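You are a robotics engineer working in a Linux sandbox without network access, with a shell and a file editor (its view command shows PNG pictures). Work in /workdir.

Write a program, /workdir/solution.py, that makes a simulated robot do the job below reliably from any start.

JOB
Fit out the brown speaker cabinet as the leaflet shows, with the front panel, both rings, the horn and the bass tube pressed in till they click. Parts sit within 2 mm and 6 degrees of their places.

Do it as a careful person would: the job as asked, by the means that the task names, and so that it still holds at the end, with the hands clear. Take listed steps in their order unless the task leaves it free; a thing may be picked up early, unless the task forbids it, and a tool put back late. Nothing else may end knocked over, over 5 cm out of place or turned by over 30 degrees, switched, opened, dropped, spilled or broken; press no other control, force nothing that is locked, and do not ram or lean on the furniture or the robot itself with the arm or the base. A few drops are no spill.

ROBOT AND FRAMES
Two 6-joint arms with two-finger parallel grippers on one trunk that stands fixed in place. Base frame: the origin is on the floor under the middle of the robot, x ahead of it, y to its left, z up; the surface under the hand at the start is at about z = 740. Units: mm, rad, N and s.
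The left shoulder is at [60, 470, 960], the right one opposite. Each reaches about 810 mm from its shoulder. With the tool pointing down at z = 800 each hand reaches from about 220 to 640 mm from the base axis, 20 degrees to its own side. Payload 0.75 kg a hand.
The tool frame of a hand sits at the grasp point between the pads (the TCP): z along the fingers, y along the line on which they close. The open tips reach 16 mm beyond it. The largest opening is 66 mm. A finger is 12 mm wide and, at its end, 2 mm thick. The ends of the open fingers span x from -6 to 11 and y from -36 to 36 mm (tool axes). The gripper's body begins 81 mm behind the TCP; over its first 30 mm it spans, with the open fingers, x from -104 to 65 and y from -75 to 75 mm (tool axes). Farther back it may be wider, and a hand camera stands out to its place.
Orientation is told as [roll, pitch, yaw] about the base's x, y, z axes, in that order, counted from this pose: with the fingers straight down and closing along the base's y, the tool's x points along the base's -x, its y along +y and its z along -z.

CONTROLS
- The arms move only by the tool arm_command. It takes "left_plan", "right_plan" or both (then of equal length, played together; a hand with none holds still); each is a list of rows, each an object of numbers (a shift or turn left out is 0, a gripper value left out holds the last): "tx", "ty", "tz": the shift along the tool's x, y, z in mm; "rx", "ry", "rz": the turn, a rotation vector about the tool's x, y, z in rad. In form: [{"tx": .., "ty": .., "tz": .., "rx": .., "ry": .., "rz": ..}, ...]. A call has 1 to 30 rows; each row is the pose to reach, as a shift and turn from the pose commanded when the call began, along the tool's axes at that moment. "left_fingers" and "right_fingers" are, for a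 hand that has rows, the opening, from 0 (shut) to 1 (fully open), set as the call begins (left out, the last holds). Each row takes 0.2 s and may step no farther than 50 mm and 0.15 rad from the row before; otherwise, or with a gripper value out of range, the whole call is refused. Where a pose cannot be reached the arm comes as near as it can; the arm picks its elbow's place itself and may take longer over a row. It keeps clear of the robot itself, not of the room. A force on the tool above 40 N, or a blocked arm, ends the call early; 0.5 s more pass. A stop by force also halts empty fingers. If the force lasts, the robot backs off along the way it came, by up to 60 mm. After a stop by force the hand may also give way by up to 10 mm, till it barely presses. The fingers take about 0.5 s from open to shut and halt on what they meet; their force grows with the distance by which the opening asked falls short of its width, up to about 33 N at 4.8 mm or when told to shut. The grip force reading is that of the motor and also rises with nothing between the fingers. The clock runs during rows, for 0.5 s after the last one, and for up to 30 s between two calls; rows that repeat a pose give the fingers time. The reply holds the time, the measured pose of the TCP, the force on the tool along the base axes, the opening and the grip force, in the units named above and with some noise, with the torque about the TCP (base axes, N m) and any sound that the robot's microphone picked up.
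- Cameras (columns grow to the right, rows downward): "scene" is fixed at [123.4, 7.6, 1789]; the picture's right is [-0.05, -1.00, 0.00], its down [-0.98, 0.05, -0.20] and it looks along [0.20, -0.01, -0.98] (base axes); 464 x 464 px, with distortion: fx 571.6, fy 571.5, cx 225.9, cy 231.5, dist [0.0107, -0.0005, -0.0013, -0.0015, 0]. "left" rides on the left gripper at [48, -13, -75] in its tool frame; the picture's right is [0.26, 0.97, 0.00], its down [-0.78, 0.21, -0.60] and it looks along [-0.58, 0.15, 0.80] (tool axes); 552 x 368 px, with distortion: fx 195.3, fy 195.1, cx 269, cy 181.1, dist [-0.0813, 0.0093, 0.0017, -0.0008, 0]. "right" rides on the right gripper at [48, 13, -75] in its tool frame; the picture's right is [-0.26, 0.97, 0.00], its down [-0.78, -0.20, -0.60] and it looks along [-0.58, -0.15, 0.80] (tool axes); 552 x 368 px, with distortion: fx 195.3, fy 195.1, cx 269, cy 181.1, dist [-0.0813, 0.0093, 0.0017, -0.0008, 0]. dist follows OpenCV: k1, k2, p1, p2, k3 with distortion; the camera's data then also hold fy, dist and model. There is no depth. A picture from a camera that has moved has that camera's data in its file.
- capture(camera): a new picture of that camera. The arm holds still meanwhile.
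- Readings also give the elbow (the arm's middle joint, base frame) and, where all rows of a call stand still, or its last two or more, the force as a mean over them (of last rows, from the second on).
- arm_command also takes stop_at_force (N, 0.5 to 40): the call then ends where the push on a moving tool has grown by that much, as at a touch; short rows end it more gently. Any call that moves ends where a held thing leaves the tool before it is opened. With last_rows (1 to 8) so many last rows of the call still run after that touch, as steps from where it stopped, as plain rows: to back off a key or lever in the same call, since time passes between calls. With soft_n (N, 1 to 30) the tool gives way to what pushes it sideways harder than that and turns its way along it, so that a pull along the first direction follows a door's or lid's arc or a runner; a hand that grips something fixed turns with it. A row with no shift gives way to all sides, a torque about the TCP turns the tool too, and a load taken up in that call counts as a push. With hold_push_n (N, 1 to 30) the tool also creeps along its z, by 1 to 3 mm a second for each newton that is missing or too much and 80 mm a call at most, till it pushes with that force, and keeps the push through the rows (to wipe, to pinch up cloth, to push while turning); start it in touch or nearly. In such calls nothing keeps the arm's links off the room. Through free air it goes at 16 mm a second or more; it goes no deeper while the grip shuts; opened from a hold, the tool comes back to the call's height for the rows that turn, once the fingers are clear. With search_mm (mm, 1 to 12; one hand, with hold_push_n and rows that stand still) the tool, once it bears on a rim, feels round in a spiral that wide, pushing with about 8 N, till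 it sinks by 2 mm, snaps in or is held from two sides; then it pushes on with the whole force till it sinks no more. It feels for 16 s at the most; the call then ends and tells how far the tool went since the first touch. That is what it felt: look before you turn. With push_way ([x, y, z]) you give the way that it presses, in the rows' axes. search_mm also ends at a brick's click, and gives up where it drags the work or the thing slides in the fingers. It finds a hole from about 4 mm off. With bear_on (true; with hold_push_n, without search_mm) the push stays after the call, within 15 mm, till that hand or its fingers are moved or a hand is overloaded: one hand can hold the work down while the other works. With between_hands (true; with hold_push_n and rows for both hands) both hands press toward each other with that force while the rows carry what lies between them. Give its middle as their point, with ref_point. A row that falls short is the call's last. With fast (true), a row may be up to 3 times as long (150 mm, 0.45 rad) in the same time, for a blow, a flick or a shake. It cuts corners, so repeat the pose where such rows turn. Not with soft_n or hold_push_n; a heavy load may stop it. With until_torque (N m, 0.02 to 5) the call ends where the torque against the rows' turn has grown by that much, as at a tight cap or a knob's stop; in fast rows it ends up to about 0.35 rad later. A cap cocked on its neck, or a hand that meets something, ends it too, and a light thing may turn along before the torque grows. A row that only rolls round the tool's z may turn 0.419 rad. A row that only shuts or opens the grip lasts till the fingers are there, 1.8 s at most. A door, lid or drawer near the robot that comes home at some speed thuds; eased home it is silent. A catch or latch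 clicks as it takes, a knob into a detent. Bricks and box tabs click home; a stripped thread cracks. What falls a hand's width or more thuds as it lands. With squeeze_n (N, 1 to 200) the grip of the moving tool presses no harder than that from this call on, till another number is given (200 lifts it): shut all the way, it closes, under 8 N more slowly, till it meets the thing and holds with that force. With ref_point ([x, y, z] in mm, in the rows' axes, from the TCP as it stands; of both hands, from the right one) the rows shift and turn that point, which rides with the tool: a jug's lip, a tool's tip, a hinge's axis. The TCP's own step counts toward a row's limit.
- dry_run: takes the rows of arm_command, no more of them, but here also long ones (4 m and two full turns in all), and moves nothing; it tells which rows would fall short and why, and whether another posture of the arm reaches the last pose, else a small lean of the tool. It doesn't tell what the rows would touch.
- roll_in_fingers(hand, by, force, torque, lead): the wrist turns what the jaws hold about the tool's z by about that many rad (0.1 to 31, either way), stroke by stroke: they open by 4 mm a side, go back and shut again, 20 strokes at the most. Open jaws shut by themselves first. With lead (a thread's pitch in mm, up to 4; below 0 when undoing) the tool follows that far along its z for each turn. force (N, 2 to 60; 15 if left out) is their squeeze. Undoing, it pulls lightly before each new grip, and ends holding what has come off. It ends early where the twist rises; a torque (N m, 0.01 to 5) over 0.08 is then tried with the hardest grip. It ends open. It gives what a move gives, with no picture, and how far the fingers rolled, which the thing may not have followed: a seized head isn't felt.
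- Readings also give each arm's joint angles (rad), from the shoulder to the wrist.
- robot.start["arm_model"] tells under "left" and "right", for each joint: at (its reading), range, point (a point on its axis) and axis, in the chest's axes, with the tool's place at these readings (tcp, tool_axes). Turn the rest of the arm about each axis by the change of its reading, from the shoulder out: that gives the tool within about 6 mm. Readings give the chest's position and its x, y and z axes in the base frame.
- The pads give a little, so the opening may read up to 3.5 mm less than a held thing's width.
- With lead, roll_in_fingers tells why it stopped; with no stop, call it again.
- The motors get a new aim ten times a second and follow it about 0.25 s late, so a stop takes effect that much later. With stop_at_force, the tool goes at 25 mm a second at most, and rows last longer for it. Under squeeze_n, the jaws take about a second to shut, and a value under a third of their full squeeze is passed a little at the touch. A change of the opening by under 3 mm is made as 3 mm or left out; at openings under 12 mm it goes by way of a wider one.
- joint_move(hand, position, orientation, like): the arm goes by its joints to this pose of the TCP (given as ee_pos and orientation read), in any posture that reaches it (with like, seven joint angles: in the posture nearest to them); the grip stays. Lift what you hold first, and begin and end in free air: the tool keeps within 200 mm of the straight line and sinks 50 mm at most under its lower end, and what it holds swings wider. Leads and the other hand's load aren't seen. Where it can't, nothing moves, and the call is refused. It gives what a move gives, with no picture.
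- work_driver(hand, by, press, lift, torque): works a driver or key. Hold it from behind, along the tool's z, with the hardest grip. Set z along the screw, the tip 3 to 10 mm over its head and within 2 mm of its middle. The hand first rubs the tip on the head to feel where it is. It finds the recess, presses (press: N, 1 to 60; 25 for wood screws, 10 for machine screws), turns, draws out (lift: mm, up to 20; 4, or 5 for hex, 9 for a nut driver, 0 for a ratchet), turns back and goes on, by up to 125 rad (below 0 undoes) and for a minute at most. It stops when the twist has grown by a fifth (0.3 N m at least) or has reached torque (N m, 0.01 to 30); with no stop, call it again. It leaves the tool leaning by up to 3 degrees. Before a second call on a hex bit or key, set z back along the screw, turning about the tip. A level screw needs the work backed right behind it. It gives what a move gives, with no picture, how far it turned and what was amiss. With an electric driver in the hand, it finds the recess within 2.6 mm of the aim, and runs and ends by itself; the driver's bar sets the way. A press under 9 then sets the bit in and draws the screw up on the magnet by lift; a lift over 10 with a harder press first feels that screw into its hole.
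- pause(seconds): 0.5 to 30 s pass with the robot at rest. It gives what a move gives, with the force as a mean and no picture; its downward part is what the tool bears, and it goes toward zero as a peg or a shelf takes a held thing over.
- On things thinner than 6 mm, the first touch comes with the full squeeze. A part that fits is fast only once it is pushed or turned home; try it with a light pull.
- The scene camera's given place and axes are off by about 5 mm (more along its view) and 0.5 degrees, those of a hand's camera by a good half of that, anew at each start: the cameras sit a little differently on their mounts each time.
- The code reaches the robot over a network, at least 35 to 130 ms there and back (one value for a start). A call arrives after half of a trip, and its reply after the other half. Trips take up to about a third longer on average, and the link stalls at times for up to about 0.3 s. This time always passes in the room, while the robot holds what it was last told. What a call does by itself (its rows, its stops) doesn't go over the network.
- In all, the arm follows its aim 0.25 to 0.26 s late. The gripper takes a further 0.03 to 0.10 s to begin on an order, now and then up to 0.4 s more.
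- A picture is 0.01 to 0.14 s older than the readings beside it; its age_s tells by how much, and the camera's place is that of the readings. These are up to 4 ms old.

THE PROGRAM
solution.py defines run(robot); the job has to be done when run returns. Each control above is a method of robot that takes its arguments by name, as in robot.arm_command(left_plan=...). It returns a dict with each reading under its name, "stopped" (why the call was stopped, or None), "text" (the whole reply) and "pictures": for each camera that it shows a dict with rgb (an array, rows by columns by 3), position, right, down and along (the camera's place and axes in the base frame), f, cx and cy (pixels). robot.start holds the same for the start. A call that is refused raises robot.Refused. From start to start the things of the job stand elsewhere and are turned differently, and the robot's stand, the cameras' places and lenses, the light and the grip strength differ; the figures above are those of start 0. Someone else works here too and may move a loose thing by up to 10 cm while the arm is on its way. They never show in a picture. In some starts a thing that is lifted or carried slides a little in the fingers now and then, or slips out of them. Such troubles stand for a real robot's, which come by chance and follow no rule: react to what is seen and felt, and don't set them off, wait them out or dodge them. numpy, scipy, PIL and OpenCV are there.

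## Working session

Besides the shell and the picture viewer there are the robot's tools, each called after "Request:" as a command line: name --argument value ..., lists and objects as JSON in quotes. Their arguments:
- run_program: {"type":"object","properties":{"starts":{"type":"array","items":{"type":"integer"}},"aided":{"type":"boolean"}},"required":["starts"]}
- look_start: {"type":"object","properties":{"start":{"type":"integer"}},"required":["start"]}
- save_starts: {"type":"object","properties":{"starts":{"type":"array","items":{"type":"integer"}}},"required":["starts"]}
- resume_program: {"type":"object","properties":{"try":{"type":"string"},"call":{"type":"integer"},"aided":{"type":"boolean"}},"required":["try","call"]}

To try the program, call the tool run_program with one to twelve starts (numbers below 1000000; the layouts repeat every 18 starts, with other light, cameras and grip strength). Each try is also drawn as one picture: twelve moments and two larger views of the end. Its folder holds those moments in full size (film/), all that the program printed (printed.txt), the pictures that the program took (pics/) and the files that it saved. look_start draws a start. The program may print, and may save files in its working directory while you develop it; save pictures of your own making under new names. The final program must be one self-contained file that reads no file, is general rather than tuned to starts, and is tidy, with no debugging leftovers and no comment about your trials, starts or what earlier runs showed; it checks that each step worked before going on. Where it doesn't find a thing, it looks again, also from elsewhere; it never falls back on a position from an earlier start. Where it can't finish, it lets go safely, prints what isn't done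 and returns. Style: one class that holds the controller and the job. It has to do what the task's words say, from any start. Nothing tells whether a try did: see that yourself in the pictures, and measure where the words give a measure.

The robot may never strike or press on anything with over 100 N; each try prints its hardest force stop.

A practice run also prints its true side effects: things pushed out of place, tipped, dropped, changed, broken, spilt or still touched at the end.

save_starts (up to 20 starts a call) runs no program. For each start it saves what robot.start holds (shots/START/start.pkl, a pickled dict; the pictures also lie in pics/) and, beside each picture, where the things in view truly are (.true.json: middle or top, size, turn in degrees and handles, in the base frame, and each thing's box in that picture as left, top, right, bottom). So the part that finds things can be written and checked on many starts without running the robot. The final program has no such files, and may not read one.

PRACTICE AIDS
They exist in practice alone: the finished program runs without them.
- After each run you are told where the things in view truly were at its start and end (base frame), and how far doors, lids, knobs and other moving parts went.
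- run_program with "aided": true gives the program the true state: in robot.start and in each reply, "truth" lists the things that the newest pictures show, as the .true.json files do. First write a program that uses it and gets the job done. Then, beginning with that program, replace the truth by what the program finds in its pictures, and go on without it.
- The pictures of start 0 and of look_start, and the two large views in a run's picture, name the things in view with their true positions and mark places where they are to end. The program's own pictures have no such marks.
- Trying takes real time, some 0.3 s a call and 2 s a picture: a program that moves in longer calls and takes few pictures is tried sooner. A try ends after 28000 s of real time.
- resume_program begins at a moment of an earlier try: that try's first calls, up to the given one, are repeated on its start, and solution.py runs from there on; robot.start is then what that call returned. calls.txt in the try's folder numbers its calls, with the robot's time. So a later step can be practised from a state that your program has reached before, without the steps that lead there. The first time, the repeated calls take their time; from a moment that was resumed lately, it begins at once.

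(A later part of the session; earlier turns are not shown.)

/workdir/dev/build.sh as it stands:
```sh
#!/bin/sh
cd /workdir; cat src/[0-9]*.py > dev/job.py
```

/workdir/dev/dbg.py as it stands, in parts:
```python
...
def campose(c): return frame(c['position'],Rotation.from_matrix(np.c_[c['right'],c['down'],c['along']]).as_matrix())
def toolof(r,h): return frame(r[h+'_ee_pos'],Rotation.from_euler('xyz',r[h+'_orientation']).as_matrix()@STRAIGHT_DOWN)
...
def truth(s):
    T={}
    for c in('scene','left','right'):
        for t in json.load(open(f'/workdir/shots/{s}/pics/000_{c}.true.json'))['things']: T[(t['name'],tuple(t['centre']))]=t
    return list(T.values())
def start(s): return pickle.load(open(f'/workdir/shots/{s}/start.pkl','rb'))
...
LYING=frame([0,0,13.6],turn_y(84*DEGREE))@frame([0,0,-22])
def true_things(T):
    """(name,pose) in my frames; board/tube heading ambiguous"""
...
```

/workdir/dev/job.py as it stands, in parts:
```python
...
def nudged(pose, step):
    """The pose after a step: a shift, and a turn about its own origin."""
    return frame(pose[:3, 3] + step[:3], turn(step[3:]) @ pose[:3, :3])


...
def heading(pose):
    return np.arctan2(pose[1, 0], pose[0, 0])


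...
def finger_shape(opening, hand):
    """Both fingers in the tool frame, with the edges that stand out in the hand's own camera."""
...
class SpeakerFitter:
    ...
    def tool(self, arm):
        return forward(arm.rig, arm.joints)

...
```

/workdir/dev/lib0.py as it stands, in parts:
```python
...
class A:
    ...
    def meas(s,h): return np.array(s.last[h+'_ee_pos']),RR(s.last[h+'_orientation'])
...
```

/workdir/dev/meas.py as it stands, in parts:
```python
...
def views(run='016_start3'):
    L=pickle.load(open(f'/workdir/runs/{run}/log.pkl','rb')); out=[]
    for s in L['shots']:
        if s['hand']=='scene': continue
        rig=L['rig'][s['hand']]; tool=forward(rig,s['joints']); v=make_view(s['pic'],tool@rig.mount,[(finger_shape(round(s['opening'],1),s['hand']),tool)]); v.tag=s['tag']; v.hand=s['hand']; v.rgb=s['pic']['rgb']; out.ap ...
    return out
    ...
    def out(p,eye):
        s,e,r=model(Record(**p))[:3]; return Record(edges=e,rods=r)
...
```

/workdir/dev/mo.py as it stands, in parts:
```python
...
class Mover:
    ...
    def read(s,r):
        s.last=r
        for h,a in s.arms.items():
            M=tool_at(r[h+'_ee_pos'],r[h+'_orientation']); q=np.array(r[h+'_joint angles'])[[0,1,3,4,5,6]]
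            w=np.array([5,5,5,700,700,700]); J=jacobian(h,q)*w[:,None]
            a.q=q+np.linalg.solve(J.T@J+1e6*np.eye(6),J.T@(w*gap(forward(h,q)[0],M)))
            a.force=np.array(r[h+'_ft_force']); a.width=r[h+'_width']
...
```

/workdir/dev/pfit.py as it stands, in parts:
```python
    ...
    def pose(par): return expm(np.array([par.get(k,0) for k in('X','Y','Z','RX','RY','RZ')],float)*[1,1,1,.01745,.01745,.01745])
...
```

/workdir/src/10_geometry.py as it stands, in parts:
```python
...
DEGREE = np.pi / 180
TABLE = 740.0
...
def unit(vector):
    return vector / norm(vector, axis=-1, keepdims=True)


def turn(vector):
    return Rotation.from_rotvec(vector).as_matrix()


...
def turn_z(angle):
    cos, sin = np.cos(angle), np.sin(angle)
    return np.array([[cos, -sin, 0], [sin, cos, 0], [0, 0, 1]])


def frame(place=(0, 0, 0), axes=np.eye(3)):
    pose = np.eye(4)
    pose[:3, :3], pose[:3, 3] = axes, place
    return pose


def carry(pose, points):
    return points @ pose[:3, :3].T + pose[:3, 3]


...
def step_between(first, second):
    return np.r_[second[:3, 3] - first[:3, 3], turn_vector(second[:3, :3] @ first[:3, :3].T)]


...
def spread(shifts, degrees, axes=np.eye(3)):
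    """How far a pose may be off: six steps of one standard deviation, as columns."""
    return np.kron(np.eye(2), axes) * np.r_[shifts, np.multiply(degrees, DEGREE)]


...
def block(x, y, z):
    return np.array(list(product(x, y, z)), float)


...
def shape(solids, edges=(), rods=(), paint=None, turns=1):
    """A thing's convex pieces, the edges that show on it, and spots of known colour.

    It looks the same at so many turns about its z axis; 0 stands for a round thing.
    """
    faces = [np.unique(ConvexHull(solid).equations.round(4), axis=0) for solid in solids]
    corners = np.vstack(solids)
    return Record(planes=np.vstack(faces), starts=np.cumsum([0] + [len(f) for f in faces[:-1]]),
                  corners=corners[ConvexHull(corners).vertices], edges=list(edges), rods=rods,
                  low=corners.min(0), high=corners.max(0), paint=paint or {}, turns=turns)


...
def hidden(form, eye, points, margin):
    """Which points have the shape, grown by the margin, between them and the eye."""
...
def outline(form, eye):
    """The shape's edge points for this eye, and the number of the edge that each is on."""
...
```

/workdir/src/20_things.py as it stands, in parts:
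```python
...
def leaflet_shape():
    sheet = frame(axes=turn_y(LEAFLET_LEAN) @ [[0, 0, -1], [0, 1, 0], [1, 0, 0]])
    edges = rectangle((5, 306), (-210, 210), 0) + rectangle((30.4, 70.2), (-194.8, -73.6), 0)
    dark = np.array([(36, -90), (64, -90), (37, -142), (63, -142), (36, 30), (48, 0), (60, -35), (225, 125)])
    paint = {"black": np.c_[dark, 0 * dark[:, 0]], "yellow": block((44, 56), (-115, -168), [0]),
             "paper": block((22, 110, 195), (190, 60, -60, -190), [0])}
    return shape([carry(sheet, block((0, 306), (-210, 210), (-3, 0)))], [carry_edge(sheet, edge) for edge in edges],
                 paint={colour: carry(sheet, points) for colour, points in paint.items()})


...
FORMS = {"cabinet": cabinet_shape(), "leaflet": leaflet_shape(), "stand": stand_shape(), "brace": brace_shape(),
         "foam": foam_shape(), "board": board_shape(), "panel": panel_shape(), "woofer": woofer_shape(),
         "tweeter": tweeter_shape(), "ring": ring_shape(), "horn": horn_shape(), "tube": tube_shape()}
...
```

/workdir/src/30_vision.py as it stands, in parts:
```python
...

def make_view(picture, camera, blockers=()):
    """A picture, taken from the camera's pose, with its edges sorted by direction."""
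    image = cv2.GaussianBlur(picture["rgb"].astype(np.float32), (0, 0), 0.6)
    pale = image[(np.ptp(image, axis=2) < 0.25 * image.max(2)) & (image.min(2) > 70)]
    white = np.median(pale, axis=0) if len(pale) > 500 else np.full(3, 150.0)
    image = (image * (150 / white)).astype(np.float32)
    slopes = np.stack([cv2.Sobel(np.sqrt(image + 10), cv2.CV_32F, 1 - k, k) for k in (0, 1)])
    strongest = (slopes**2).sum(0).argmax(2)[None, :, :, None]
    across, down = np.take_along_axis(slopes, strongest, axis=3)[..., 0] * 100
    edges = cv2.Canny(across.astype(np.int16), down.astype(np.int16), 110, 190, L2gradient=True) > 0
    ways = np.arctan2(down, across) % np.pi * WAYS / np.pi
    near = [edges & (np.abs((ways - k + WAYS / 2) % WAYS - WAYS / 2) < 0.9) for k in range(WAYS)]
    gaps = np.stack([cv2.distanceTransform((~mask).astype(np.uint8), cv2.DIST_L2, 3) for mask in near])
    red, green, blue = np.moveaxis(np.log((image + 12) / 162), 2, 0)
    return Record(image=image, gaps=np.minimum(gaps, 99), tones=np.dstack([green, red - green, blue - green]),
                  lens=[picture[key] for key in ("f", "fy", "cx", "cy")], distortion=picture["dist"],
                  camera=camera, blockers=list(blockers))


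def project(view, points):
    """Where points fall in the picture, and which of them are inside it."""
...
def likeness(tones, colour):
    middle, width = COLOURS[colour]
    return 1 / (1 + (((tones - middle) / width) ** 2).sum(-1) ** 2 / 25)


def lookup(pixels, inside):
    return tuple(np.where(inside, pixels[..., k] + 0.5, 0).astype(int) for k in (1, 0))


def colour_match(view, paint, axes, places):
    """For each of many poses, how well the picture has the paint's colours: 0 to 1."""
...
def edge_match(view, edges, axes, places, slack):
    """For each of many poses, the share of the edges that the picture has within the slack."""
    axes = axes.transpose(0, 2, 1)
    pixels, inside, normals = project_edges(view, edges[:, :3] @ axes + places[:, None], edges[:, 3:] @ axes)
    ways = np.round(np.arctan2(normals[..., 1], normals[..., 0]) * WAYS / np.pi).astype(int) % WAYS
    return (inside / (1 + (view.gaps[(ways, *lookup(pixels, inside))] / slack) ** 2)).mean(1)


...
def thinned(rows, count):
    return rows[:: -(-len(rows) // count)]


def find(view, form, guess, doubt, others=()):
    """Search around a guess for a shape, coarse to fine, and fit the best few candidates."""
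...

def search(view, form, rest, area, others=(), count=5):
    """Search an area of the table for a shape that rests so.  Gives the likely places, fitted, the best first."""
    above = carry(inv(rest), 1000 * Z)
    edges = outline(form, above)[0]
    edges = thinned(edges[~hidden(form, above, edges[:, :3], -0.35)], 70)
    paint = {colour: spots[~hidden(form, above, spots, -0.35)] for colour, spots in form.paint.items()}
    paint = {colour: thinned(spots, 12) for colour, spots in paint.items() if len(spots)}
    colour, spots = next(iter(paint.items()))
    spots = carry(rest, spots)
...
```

View /workdir/tmp/a.png

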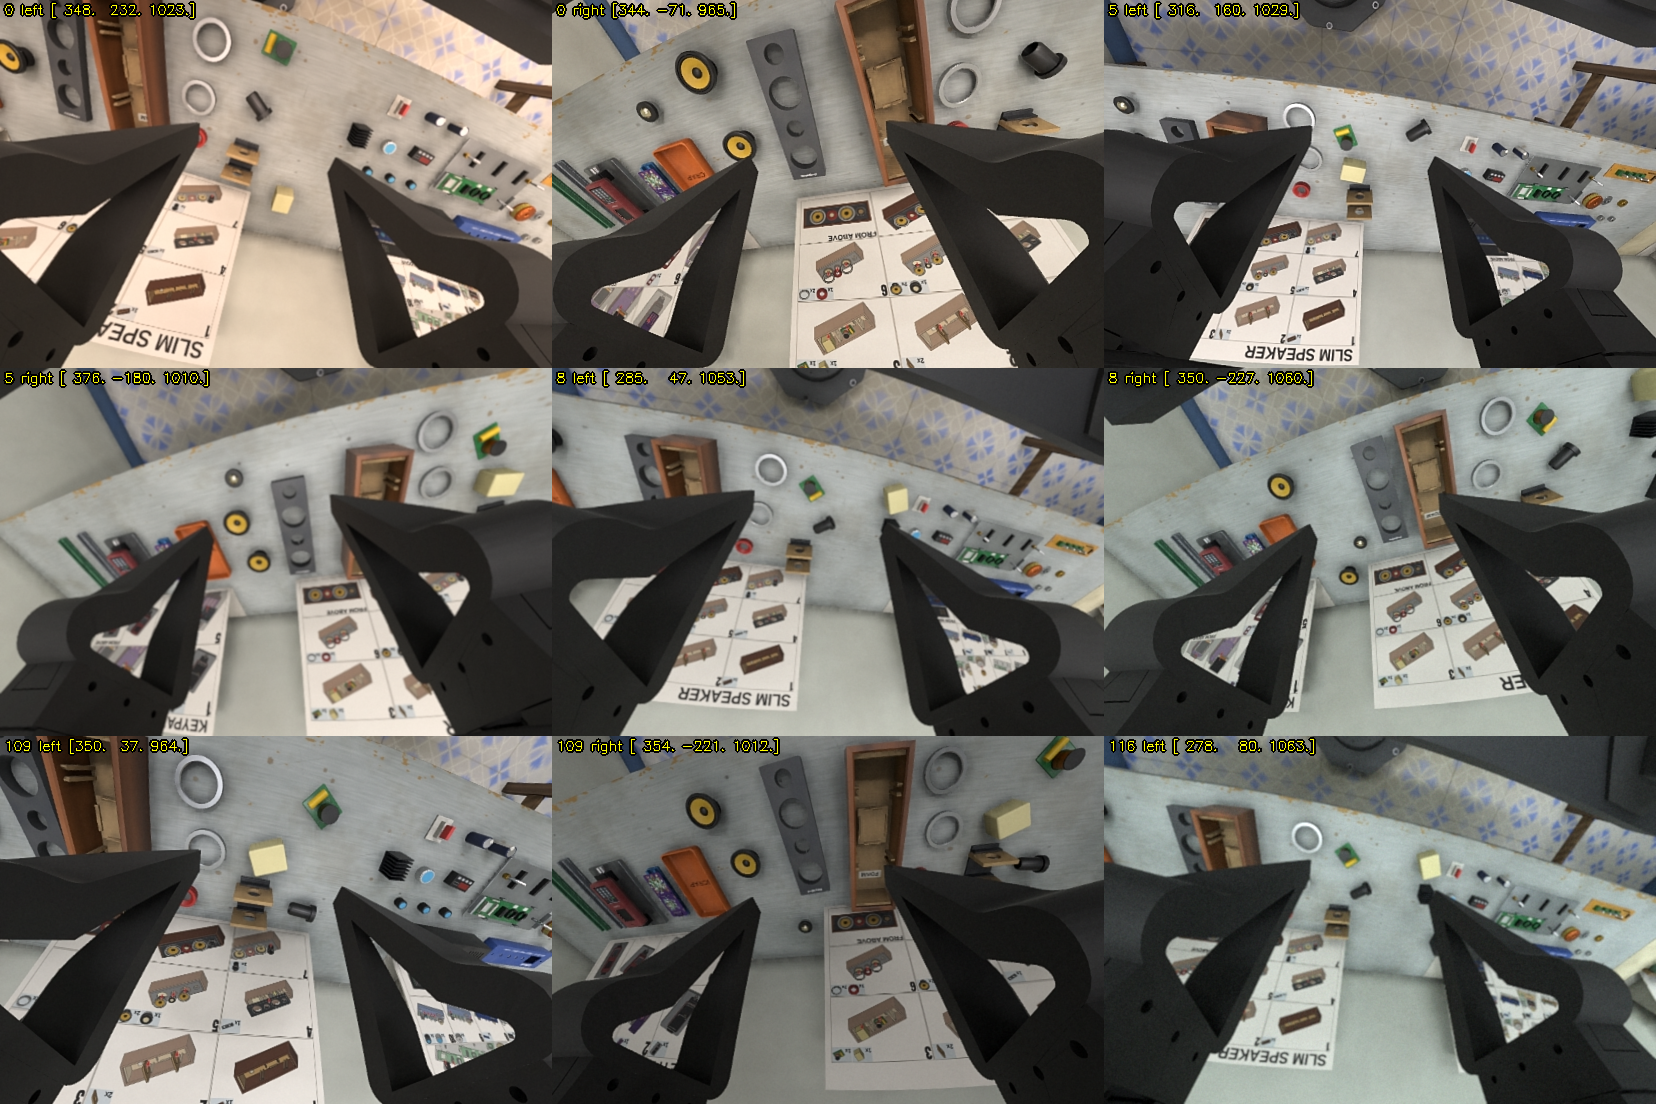

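```bash
cd /workdir; python - <<'E'
s=open('src/30_vision.py').read()
a=s.index('def search(')
s=s[:a]+'''def likely_places(view, form, rest, area, headings):
    """Scatter a resting shape over the places that have its first colour, and breed the poses that match."""
    above = carry(inv(rest), 1000 * Z - 300 * X)
    edges = outline(form, above)[0]
    edges = thinned(edges[~hidden(form, above, edges[:, :3], -0.35)], 70)
    paint = {colour: spots[~hidden(form, above, spots, -0.35)] for colour, spots in form.paint.items()}
    paint = {colour: thinned(spots, 12) for colour, spots in paint.items() if len(spots)}
    colour, spots = next(iter(paint.items()))
    spots = carry(rest, spots)
    cells = np.meshgrid(*(np.arange(*span, 2.0) for span in area), TABLE + spots[:, 2].mean())
    cells = np.stack(cells, -1).reshape(-1, 3)
    pixels, inside = project(view, cells)
    odds = inside * likeness(view.tones[lookup(pixels, inside)], colour) ** 2
    if odds.sum() < 1:
        return []
    chance = np.random.default_rng(0)
    angles = chance.uniform(-headings, headings, 12000)
    places = cells[chance.choice(len(cells), len(angles), p=odds / odds.sum())]
    places -= (turn(angles[:, None] * Z) @ spots[chance.choice(len(spots), len(angles)), :, None])[..., 0]
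    places[:, 2] = TABLE
    for blur in (4, 2.5, 1.5):
        axes = turn(angles[:, None] * Z)
        poses = axes @ rest[:3, :3], places + axes @ rest[:3, 3]
        slack = 0.6 + blur * view.lens[0] / norm(places - view.camera[:3, 3], axis=1)[:, None]
        order = np.argsort(-edge_match(view, edges, *poses, slack) * (0.15 + colour_match(view, paint, *poses)))
        kinds = np.c_[places[order, :2] / 25, angles[order]] // 1
        best = order[np.sort(np.unique(kinds, axis=0, return_index=True)[1])[:60]]
        jitter = chance.normal(size=(60, len(best), 3)) * blur * (np.arange(60) > 0)[:, None, None]
        places = (places[best] + jitter * [1, 1, 0]).reshape(-1, 3)
        angles = (angles[best] + 1.5 * jitter[..., 2] / form.radius).ravel()
    return [frame(place, turn_z(angle)) for place, angle in zip(places[:len(best)], angles)]


def search(view, form, rest, area, others=(), count=3, headings=np.pi):
    """Search an area of the table for a shape that rests so.  Gives the likely places, fitted, the best first."""
    turns = form.turns if abs(rest[2, 2]) > 0.9 else 1
    guesses, fits = [], []
    for guess in likely_places(view, form, rest, area, headings * (turns > 0)):
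        if len(guesses) < count and all(norm(guess[:3, 3] - other[:3, 3]) > 15 for other in guesses):
            guesses.append(guess)
    for guess, half in product(guesses, (0, np.pi)[:1 + (turns == 1 and headings > 2)]):
        ray = guess[:3, 3] - view.camera[:3, 3]
        doubt = spread([2.5, 2.5, 1], [view.error, view.error, min(120 / form.radius, 8) * (turns > 0)])
        doubt = np.c_[doubt, np.r_[ray * view.error * DEGREE / unit(ray)[2], 0, 0, 0]]
        fits.append(find(view, form, guess @ frame(axes=turn_z(half)) @ rest, doubt, others))
    return sorted(filter(None, fits), key=lambda found: -found.quality)


'''
s=s.replace('def make_view(picture, camera, blockers=()):','def make_view(picture, camera, error=0.3):').replace('camera=camera, blockers=list(blockers))','camera=camera, error=error, blockers=[])')
s=s.replace('"""A picture, taken from the camera\'s pose, with its edges sorted by direction."""','"""A picture with its edges sorted by direction, from a camera whose pose is off by some degrees of error."""')
open('src/30_vision.py','w').write(s)
s=open('src/10_geometry.py').read()
s=s.replace("low=corners.min(0), high=corners.max(0), paint=paint or {}, turns=turns)","low=corners.min(0), high=corners.max(0), radius=norm(corners[:, :2], axis=1).max(),\n                  paint=paint or {}, turns=turns)")
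open('src/10_geometry.py','w').write(s)
s=open('src/20_things.py').read()
s=s.replace('''paint = {"black": np.c_[dark, 0 * dark[:, 0]], "yellow": block((44, 56), (-115, -168), [0]),''','''paint = {"yellow": block((44, 56), (-115, -168), [0]), "black": np.c_[dark, 0 * dark[:, 0]],''')
open('src/20_things.py','w').write(s)
s=open('dev/meas.py').read()
s=s.replace("v=make_view(s['pic'],tool@rig.mount,[(finger_shape(round(s['opening'],1),s['hand']),tool)]);","v=make_view(s['pic'],tool@rig.mount); v.blockers=[(finger_shape(round(s['opening'],1),s['hand']),tool)];")
open('dev/meas.py','w').write(s)
E
sh dev/build.sh; cd dev; cat >> dbg.py <<'E'

def layout(s):
    """all true things of a layout, merged over the saved starts"""
    T={}
    for k in [k for k in list(range(18))+list(range(100,139)) if k%18==s%18]:
        for t in truth(k):
            if not any(n==t['name'] and norm(np.subtract(c,t['centre']))<5 for n,c in T): T[(t['name'],tuple(t['centre']))]=t
    return list(T.values())
E
cat > t_search.py <<'E'
from dbg import *
import sys
from multiprocessing import Pool
def job(s):
    S=start(s); T=dict(true_things(layout(s))); out=[]
    for cam in('scene','right'):
        p=S['pictures'][cam]; v=make_view(p,campose(p),.7 if cam=='scene' else 3)
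        if cam!='scene': v.blockers=[(finger_shape(66,cam),toolof(S,cam))]
        for n in('cabinet','leaflet'):
            F=search(v,FORMS[n],frame(),((200,850),(-520,420)),count=3,headings=np.pi if n=='cabinet' else .25)
            if F and n in T: d=step_between(T[n],F[0].pose); out.append(f"{n[0]} {F[0].quality:.2f} {norm(d[:2]):3.0f} {abs(d[5])/DEGREE:3.0f}")
            else: out.append(f"{n[0]} {F[0].quality if F else 0:.2f}   ?   ?")
    return f"{s:3d} "+' | '.join(out)
if __name__=='__main__':
    with Pool(2) as P:
        R=P.map(job,list(range(0,18,2))+[27]+list(range(100,120))+[128,134,135,137])
        for a,b in zip(R[::2],R[1::2]): print(a,'  ###  ',b)
E
export OMP_NUM_THREADS=1; time python t_search.py
```

```text
  0 c 0.74  14   0 | l 0.68  15   0 | c 0.70  13   1 | l 0.87  15   0   ###     2 c 0.72  13   0 | l 0.46  15   1 | c 0.83   4   5 | l 0.89  18   4
  4 c 0.87   4   1 | l 0.37  33   0 | c 0.86   5   0 | l 0.83   4   1   ###     6 c 0.91  10   1 | l 0.80   ?   ? | c 0.84  21   2 | l 0.74   ?   ?
  8 c 0.46   5   0 | l 0.57   5   0 | c 0.78  12   2 | l 0.81  15   3   ###    10 c 0.72  16   0 | l 0.30 260   3 | c 0.76  18   2 | l 0.81  21   0
 12 c 0.75   9   1 | l 0.76  11   1 | c 0.75   3   5 | l 0.77  25   3   ###    14 c 0.55  16   2 | l 0.72  13   0 | c 0.81  15   1 | l 0.80  14   1
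 16 c 0.31   5 180 | l 0.74   ?   ? | c 0.86  18   3 | l 0.70   ?   ?   ###    27 c 0.73  12   0 | l 0.80   ?   ? | c 0.75  23   4 | l 0.73   ?   ?
100 c 0.77   5   0 | l 0.71   5   0 | c 0.84  28   2 | l 0.76  31   0   ###   101 c 0.65   7   1 | l 0.51   6   1 | c 0.77  10   0 | l 0.84  11   1
102 c 0.53  10   1 | l 0.79  10   1 | c 0.82   4   5 | l 0.86  21   6   ###   103 c 0.61  13   1 | l 0.72  14   1 | c 0.78  21   1 | l 0.77  20   2
104 c 0.83   8   0 | l 0.66   8   0 | c 0.80  14   1 | l 0.80  11   1   ###   105 c 0.81   9   1 | l 0.82  11   1 | c 0.80   7   2 | l 0.76  10   2
106 c 0.36  21 180 | l 0.79   ?   ? | c 0.73  13   2 | l 0.79   ?   ?   ###   107 c 0.61   4   0 | l 0.45   ?   ? | c 0.72  15   1 | l 0.73   ?   ?
108 c 0.87   1   0 | l 0.48  21   0 | c 0.85  11   1 | l 0.78  14   1   ###   109 c 0.82   8   0 | l 0.69   7   0 | c 0.74  10   4 | l 0.77   7   5
110 c 0.72   7   0 | l 0.53   4   3 | c 0.73   9   5 | l 0.91  20   5   ###   111 c 0.38  14   1 | l 0.53  10   1 | c 0.74  14   1 | l 0.79  17   1
112 c 0.62   9   1 | l 0.40   9   0 | c 0.74   7   0 | l 0.82   6   1   ###   113 c 0.60   2   0 | l 0.79   2   1 | c 0.75  20   1 | l 0.78  16   0
114 c 0.93   4   0 | l 0.78   ?   ? | c 0.78  27   1 | l 0.76   ?   ?   ###   115 c 0.20 258  20 | l 0.59   9   0 | c 0.80  11   1 | l 0.74  16   3
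116 c 0.74  15   1 | l 0.71  15   1 | c 0.65   6   3 | l 0.85   8   2   ###   117 c 0.88   1   0 | l 0.76   ?   ? | c 0.76  17   4 | l 0.85   ?   ?
118 c 0.74   6   0 | l 0.39   7   0 | c 0.63  23   2 | l 0.83  27   2   ###   119 c 0.28   4   0 | l 0.60   4   1 | c 0.82  11   0 | l 0.77   8   2
128 c 0.73   7   0 | l 0.77   8   0 | c 0.79  19   4 | l 0.80  30   4   ###   134 c 0.77   7   1 | l 0.80   7   1 | c 0.89  17   2 | l 0.79  22   3
135 c 0.86   6   0 | l 0.71   ?   ? | c 0.73  15   4 | l 0.78   ?   ?   ###   137 c 0.34   7   0 | l 0.62  10   0 | c 0.81   8   1 | l 0.38 231   8
real	1m30.183s
user	2m33.463s
sys	0m8.021s
```

```bash
cd /workdir; cat >> src/30_vision.py <<'E'
E
python - <<'E'
s=open('/workdir/src/30_vision.py').read()
s+='''def find_in_all(views, form, guess, doubt, others=()):
    """Find a shape in every view that shows it.  Gives the mean pose, and the mean quality of the fits."""
    fits = list(filter(None, (find(view, form, guess, doubt, others) for view in views)))
    good = [found for found in fits if found.quality > 0.5]
    if not good:
        return Record(pose=guess, quality=0)
    weights = [inv(found.covariance + spread([0.5] * 3, [0.2] * 3) ** 2) for found in good]
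    pulls = [weight @ step_between(guess, found.pose) for weight, found in zip(weights, good)]
    quality = np.average([found.quality for found in fits], weights=[found.count for found in fits])
    return Record(pose=nudged(guess, np.linalg.solve(sum(weights), sum(pulls))), quality=quality)


'''
open('/workdir/src/30_vision.py','w').write(s)
E
sh dev/build.sh; cd dev; cat > t_search.py <<'E'
from meas import *
import sys
from multiprocessing import Pool
def job(s):
    V=views(f'017_start{s}'); T=true_things(layout(s)); D=dict(T); out=[]; C=[(FORMS['cabinet'],D['cabinet'])]
    L=[]
    for h in('right','left'):
        W=[v for v in V if v.hand==h]; g=D.get('leaflet')
        if g is None: g=max((f for v in V[:6] for f in search(v,FORMS['leaflet'],frame(),((450,850),(-300,200)),C,headings=.25)),key=lambda f:f.quality).pose
        g=nudged(g,np.array([15,-20,0,0,0,.03])); d=spread([20,20,1],[.3,.3,2]); fits=[find(v,FORMS['leaflet'],g,d,C) for v in W]
        f=find_in_all(W,FORMS['leaflet'],g,d,C); L.append(f.pose); out.append(h+' '+' '.join(f"{x.quality:.2f}/{x.count}" if x else '-' for x in fits))
    M=L[0]@inv(L[1]); p=np.array([380,0,740.]); out.append(f"gauge {carry(M,p)-p} {heading(M)/DEGREE:.2f}")
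    return f"{s:3d} "+' | '.join(out)
if __name__=='__main__':
    with Pool(2) as P:
        for r in P.map(job,range(22,28)): print(r)
E
export OMP_NUM_THREADS=1; time python t_search.py
```

```text
 22 right 0.86/169 0.31/25 0.84/45 0.87/261 0.85/136 0.83/253 | left 0.88/192 0.82/169 0.82/164 0.78/189 0.80/192 0.81/121 | gauge [-0.61 -0.44 -0.22] 0.10
 23 right 0.86/182 0.73/69 0.80/78 0.92/250 0.86/243 0.86/207 | left 0.71/70 0.98/184 0.90/77 0.83/173 0.82/65 0.82/200 | gauge [-5.11  1.7   1.64] 0.26
 24 right 0.86/262 0.64/65 0.88/102 0.84/201 0.83/250 0.86/179 | left 0.92/174 0.82/83 0.96/171 0.82/173 0.77/191 0.78/184 | gauge [ 1.43 -0.06 -0.64] 0.02
 25 right 0.81/239 0.56/75 0.67/62 0.81/224 0.81/146 0.87/240 | left 0.92/163 0.88/51 0.92/155 0.75/86 0.81/190 0.80/192 | gauge [-1.95  0.56  0.9 ] 0.31
 26 right 0.85/198 0.28/25 0.84/72 0.91/249 0.85/184 0.91/242 | left 0.91/184 0.84/117 0.86/187 0.59/115 0.76/239 0.81/146 | gauge [-2.67  2.44  0.25] -0.09
 27 right 0.83/161 0.31/23 - 0.85/258 0.83/91 0.80/259 | left 0.84/160 0.85/133 0.84/219 0.82/222 0.76/170 0.81/186 | gauge [-2.97 -3.6   0.41] 0.64
real	0m14.956s
user	0m23.697s
sys	0m1.372s
```

```bash
cd /workdir/dev; cat > t_search.py <<'E'
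from meas import *
import sys
from multiprocessing import Pool
def job(s):
    V=views(f'017_start{s}'); T=true_things(layout(s)); D=dict(T); out=[]; C=[(FORMS['cabinet'],D['cabinet'])]
    for n in('panel','stand','foam','board','woofer','tweeter','ring','horn','tube'):
        t0=time.time(); rest=LYING if n=='tube' else frame(); P=[p for k,p in T if k==n]; cands=[]; seen=[0]*len(P)
        for v in V:
            for f in search(v,FORMS[n],rest,((230,720),(-520,420)),C,count=3):
                if f.quality>.55:
                    for i,p in enumerate(P): seen[i]+=norm(f.pose[:2,3]-p[:2,3])<12
                    if all(norm(f.pose[:3,3]-c.pose[:3,3])>15 for c in cands):
                        g=find_in_all(V,FORMS[n],f.pose,spread([2.5,2.5,.7],[.3,.3,3]),C); g.first=f.quality; g.n=f.count; cands.append(g)
        cands.sort(key=lambda c:-c.quality)
        r=[f"{c.quality:.2f}({c.first:.2f}){'*' if min(norm(c.pose[:2,3]-p[:2,3]) for p in P)<12 else ''}" for c in cands[:len(P)+2]]
        out.append(f"{n} {seen} {' '.join(r)} n={len(cands)} {time.time()-t0:.0f}s")
    return f"{s:3d} "+'\n    '.join(out)
if __name__=='__main__':
    with Pool(2) as P:
        for r in P.map(job,range(22,26)): print(r)
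E
export OMP_NUM_THREADS=1; time python t_search.py
```

```text
multiprocessing.pool.RemoteTraceback: 
"""
Traceback (most recent call last):
  File "/workdir/dev/t_search.py", line 15, in job
    r=[f"{c.quality:.2f}({c.first:.2f}){'*' if min(norm(c.pose[:2,3]-p[:2,3]) for p in P)<12 else ''}" for c in cands[:len(P)+2]]
                                               ~~~^^^^^^^^^^^^^^^^^^^^^^^^^^^^^^^^^^^^^^^
ValueError: min() iterable argument is empty
"""

The above exception was the direct cause of the following exception:

Traceback (most recent call last):
  File "/workdir/dev/t_search.py", line 20, in <module>
    for r in P.map(job,range(22,26)): print(r)
             ~~~~~^^^^^^^^^^^^^^^^^^
ValueError: min() iterable argument is empty

real	1m48.466s
user	2m42.623s
sys	0m7.760s
```

```bash
cd /workdir/dev; python - <<'E'
from dbg import *
from collections import Counter
for s in range(18):
    c=Counter(n for n,p in true_things(layout(s))); want=dict(cabinet=1,leaflet=1,stand=1,brace=2,foam=1,board=1,panel=1,woofer=2,tweeter=1,ring=2,horn=1,tube=1)
    d={k:c[k] for k in want if c[k]!=want[k]}
    if d: print(s,d,[t['name'] for t in layout(s)][-6:])
E
sed -i 's/^def layout(s):/def layout(s,_c={}):/; s/^    return list(T.values())\n$//' dbg.py
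python - <<'E'
s=open('/workdir/dev/t_search.py').read()
s=s.replace("min(norm(c.pose[:2,3]-p[:2,3]) for p in P)","min([norm(c.pose[:2,3]-p[:2,3]) for p in P]+[99])").replace("range(22,26)","range(22,28)")
open('/workdir/dev/t_search.py','w').write(s)
E
export OMP_NUM_THREADS=1; time python t_search.py
```

```text
5 {'stand': 0} ['black bass tube', 'black heat sink', 'red fuse', 'orange scrap tray', 'speaker leaflet', 'fuse stand']
6 {'leaflet': 0} ['red tweeter horn', 'black bass tube', 'orange scrap tray', 'black heat sink', 'red fuse', 'brace stand']
9 {'leaflet': 0} ['red fuse', 'fuse stand', 'brace stand', 'orange scrap tray', 'corroded phone board', 'blue board rest']
16 {'leaflet': 0} ['silver trim ring', 'red tweeter horn', 'black bass tube', 'black heat sink', 'brace stand', 'red fuse']
17 {'leaflet': 0} ['red tweeter horn', 'black bass tube', 'black heat sink', 'brace stand', 'red fuse', 'orange scrap tray']
 22 panel [np.int64(6)] 0.85(0.83)* 0.64(0.63) n=2 10s
    stand [np.int64(2)] 0.60(0.70)* 0.44(0.76) 0.38(0.60) n=5 7s
    foam [np.int64(5)] 0.70(0.63)* n=1 5s
    board [np.int64(5)] 0.80(0.74)* n=1 8s
    woofer [np.int64(3), np.int64(8)] 0.74(0.82)* 0.70(0.86)* n=2 6s
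    tweeter [np.int64(4)] 0.62(0.71)* 0.31(0.55) n=2 5s
    ring [np.int64(3), np.int64(5)] 0.88(0.68)* 0.77(0.74)* 0.45(0.56) 0.36(0.57) n=5 6s
    horn [np.int64(10)] 0.83(0.85)* n=1 5s
    tube [np.int64(4)] 0.72(0.68)* 0.31(0.58) 0.30(0.83) n=6 8s
 23 panel [np.int64(8)] 0.89(0.88)* 0.69(0.64) n=2 11s
    stand [] 0.52(0.72) 0.34(0.76) n=2 5s
    foam [np.int64(7)] 0.90(0.93)* n=1 5s
    board [np.int64(6)] 0.80(0.80)* 0.39(0.64) n=2 7s
    woofer [np.int64(3), np.int64(7)] 0.77(0.94)* 0.69(0.74)* n=2 6s
    tweeter [np.int64(3)] 0.79(0.77)* 0.34(0.56) 0.34(0.56) n=4 5s
    ring [np.int64(3), np.int64(7)] 0.89(0.77)* 0.84(0.70)* 0.45(0.59) 0.44(0.56) n=4 6s
    horn [np.int64(8)] 0.87(0.71)* n=1 5s
    tube [np.int64(1)] 0.67(0.81)* 0.66(0.61) 0.45(0.56) n=6 7s
 24 panel [np.int64(4)] 0.84(0.85)* 0.62(0.57) n=2 10s
    stand [np.int64(2)] 0.68(0.68)* 0.52(0.71) 0.48(0.81) n=6 7s
    foam [np.int64(4)] 0.85(0.80)* n=1 5s
    board [np.int64(5)] 0.77(0.78)* 0.18(0.61) n=2 8s
    woofer [np.int64(8), np.int64(4)] 0.71(0.74)* 0.70(0.83)* n=2 6s
    tweeter [np.int64(5)] 0.69(0.71)* 0.31(0.93) n=2 4s
    ring [np.int64(3), np.int64(5)] 0.91(0.77)* 0.80(0.92)* 0.69(0.60) n=3 5s
    horn [np.int64(7)] 0.85(0.71)* n=1 5s
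    tube [np.int64(0)] 0.44(0.84) 0.43(0.76) 0.38(0.68) n=9 8s
 25 panel [np.int64(4)] 0.91(0.86)* 0.56(0.58) 0.49(0.56) n=3 11s
    stand [np.int64(1)] 0.59(0.88) 0.50(0.71)* 0.48(0.59) n=7 7s
    foam [np.int64(5)] 0.78(0.69)* n=1 4s
    board [np.int64(5)] 0.77(0.75)* n=1 7s
    woofer [np.int64(3), np.int64(5)] 0.82(0.92)* 0.61(0.66)* n=2 6s
    tweeter [np.int64(8)] 0.72(0.77)* n=1 4s
    ring [np.int64(3), np.int64(6)] 0.89(0.83)* 0.76(0.66)* 0.51(0.58) 0.50(0.63) n=5 6s
    horn [np.int64(9)] 0.85(0.79)* n=1 5s
    tube [np.int64(5)] 0.79(0.77)* 0.51(0.62) 0.49(0.59) n=16 12s
 26 panel [np.int64(2)] 0.87(0.89)* 0.59(0.55) n=2 10s
    stand [np.int64(0)] 0.69(0.58) 0.62(0.64) 0.52(0.64) n=8 8s
    foam [np.int64(3)] 0.83(0.98)* 0.45(0.79) n=2 4s
    board [np.int64(7)] 0.81(0.69)* 0.28(0.74) n=2 7s
    woofer [np.int64(4), np.int64(7)] 0.69(0.73)* 0.66(0.78)* n=2 6s
    tweeter [np.int64(10)] 0.75(0.86)* 0.26(0.62) n=2 4s
    ring [np.int64(4), np.int64(5)] 0.89(0.75)* 0.77(0.69)* 0.57(0.63) 0.50(0.59) n=4 5s
    horn [np.int64(8)] 0.86(0.94)* n=1 5s
    tube [np.int64(5)] 0.79(0.81)* 0.49(0.59) 0.48(0.60) n=10 10s
 27 panel [np.int64(4)] 0.86(0.91)* 0.66(0.61) n=2 11s
    stand [np.int64(2)] 0.51(0.69)* 0.48(0.66) 0.47(0.80) n=5 6s
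    foam [np.int64(4)] 0.74(0.72)* n=1 4s
    board [np.int64(8)] 0.75(0.65)* 0.14(0.62) n=2 8s
    woofer [np.int64(4), np.int64(3)] 0.77(0.84)* 0.59(0.75)* n=2 6s
    tweeter [np.int64(4)] 0.71(0.72)* n=1 4s
    ring [np.int64(4), np.int64(4)] 0.88(0.88)* 0.80(0.63)* n=2 5s
    horn [np.int64(10)] 0.83(0.80)* n=1 5s
    tube [np.int64(4)] 0.72(0.62)* 0.46(0.62) 0.41(0.56) n=5 8s
real	3m1.592s
user	5m32.929s
sys	0m15.736s
```

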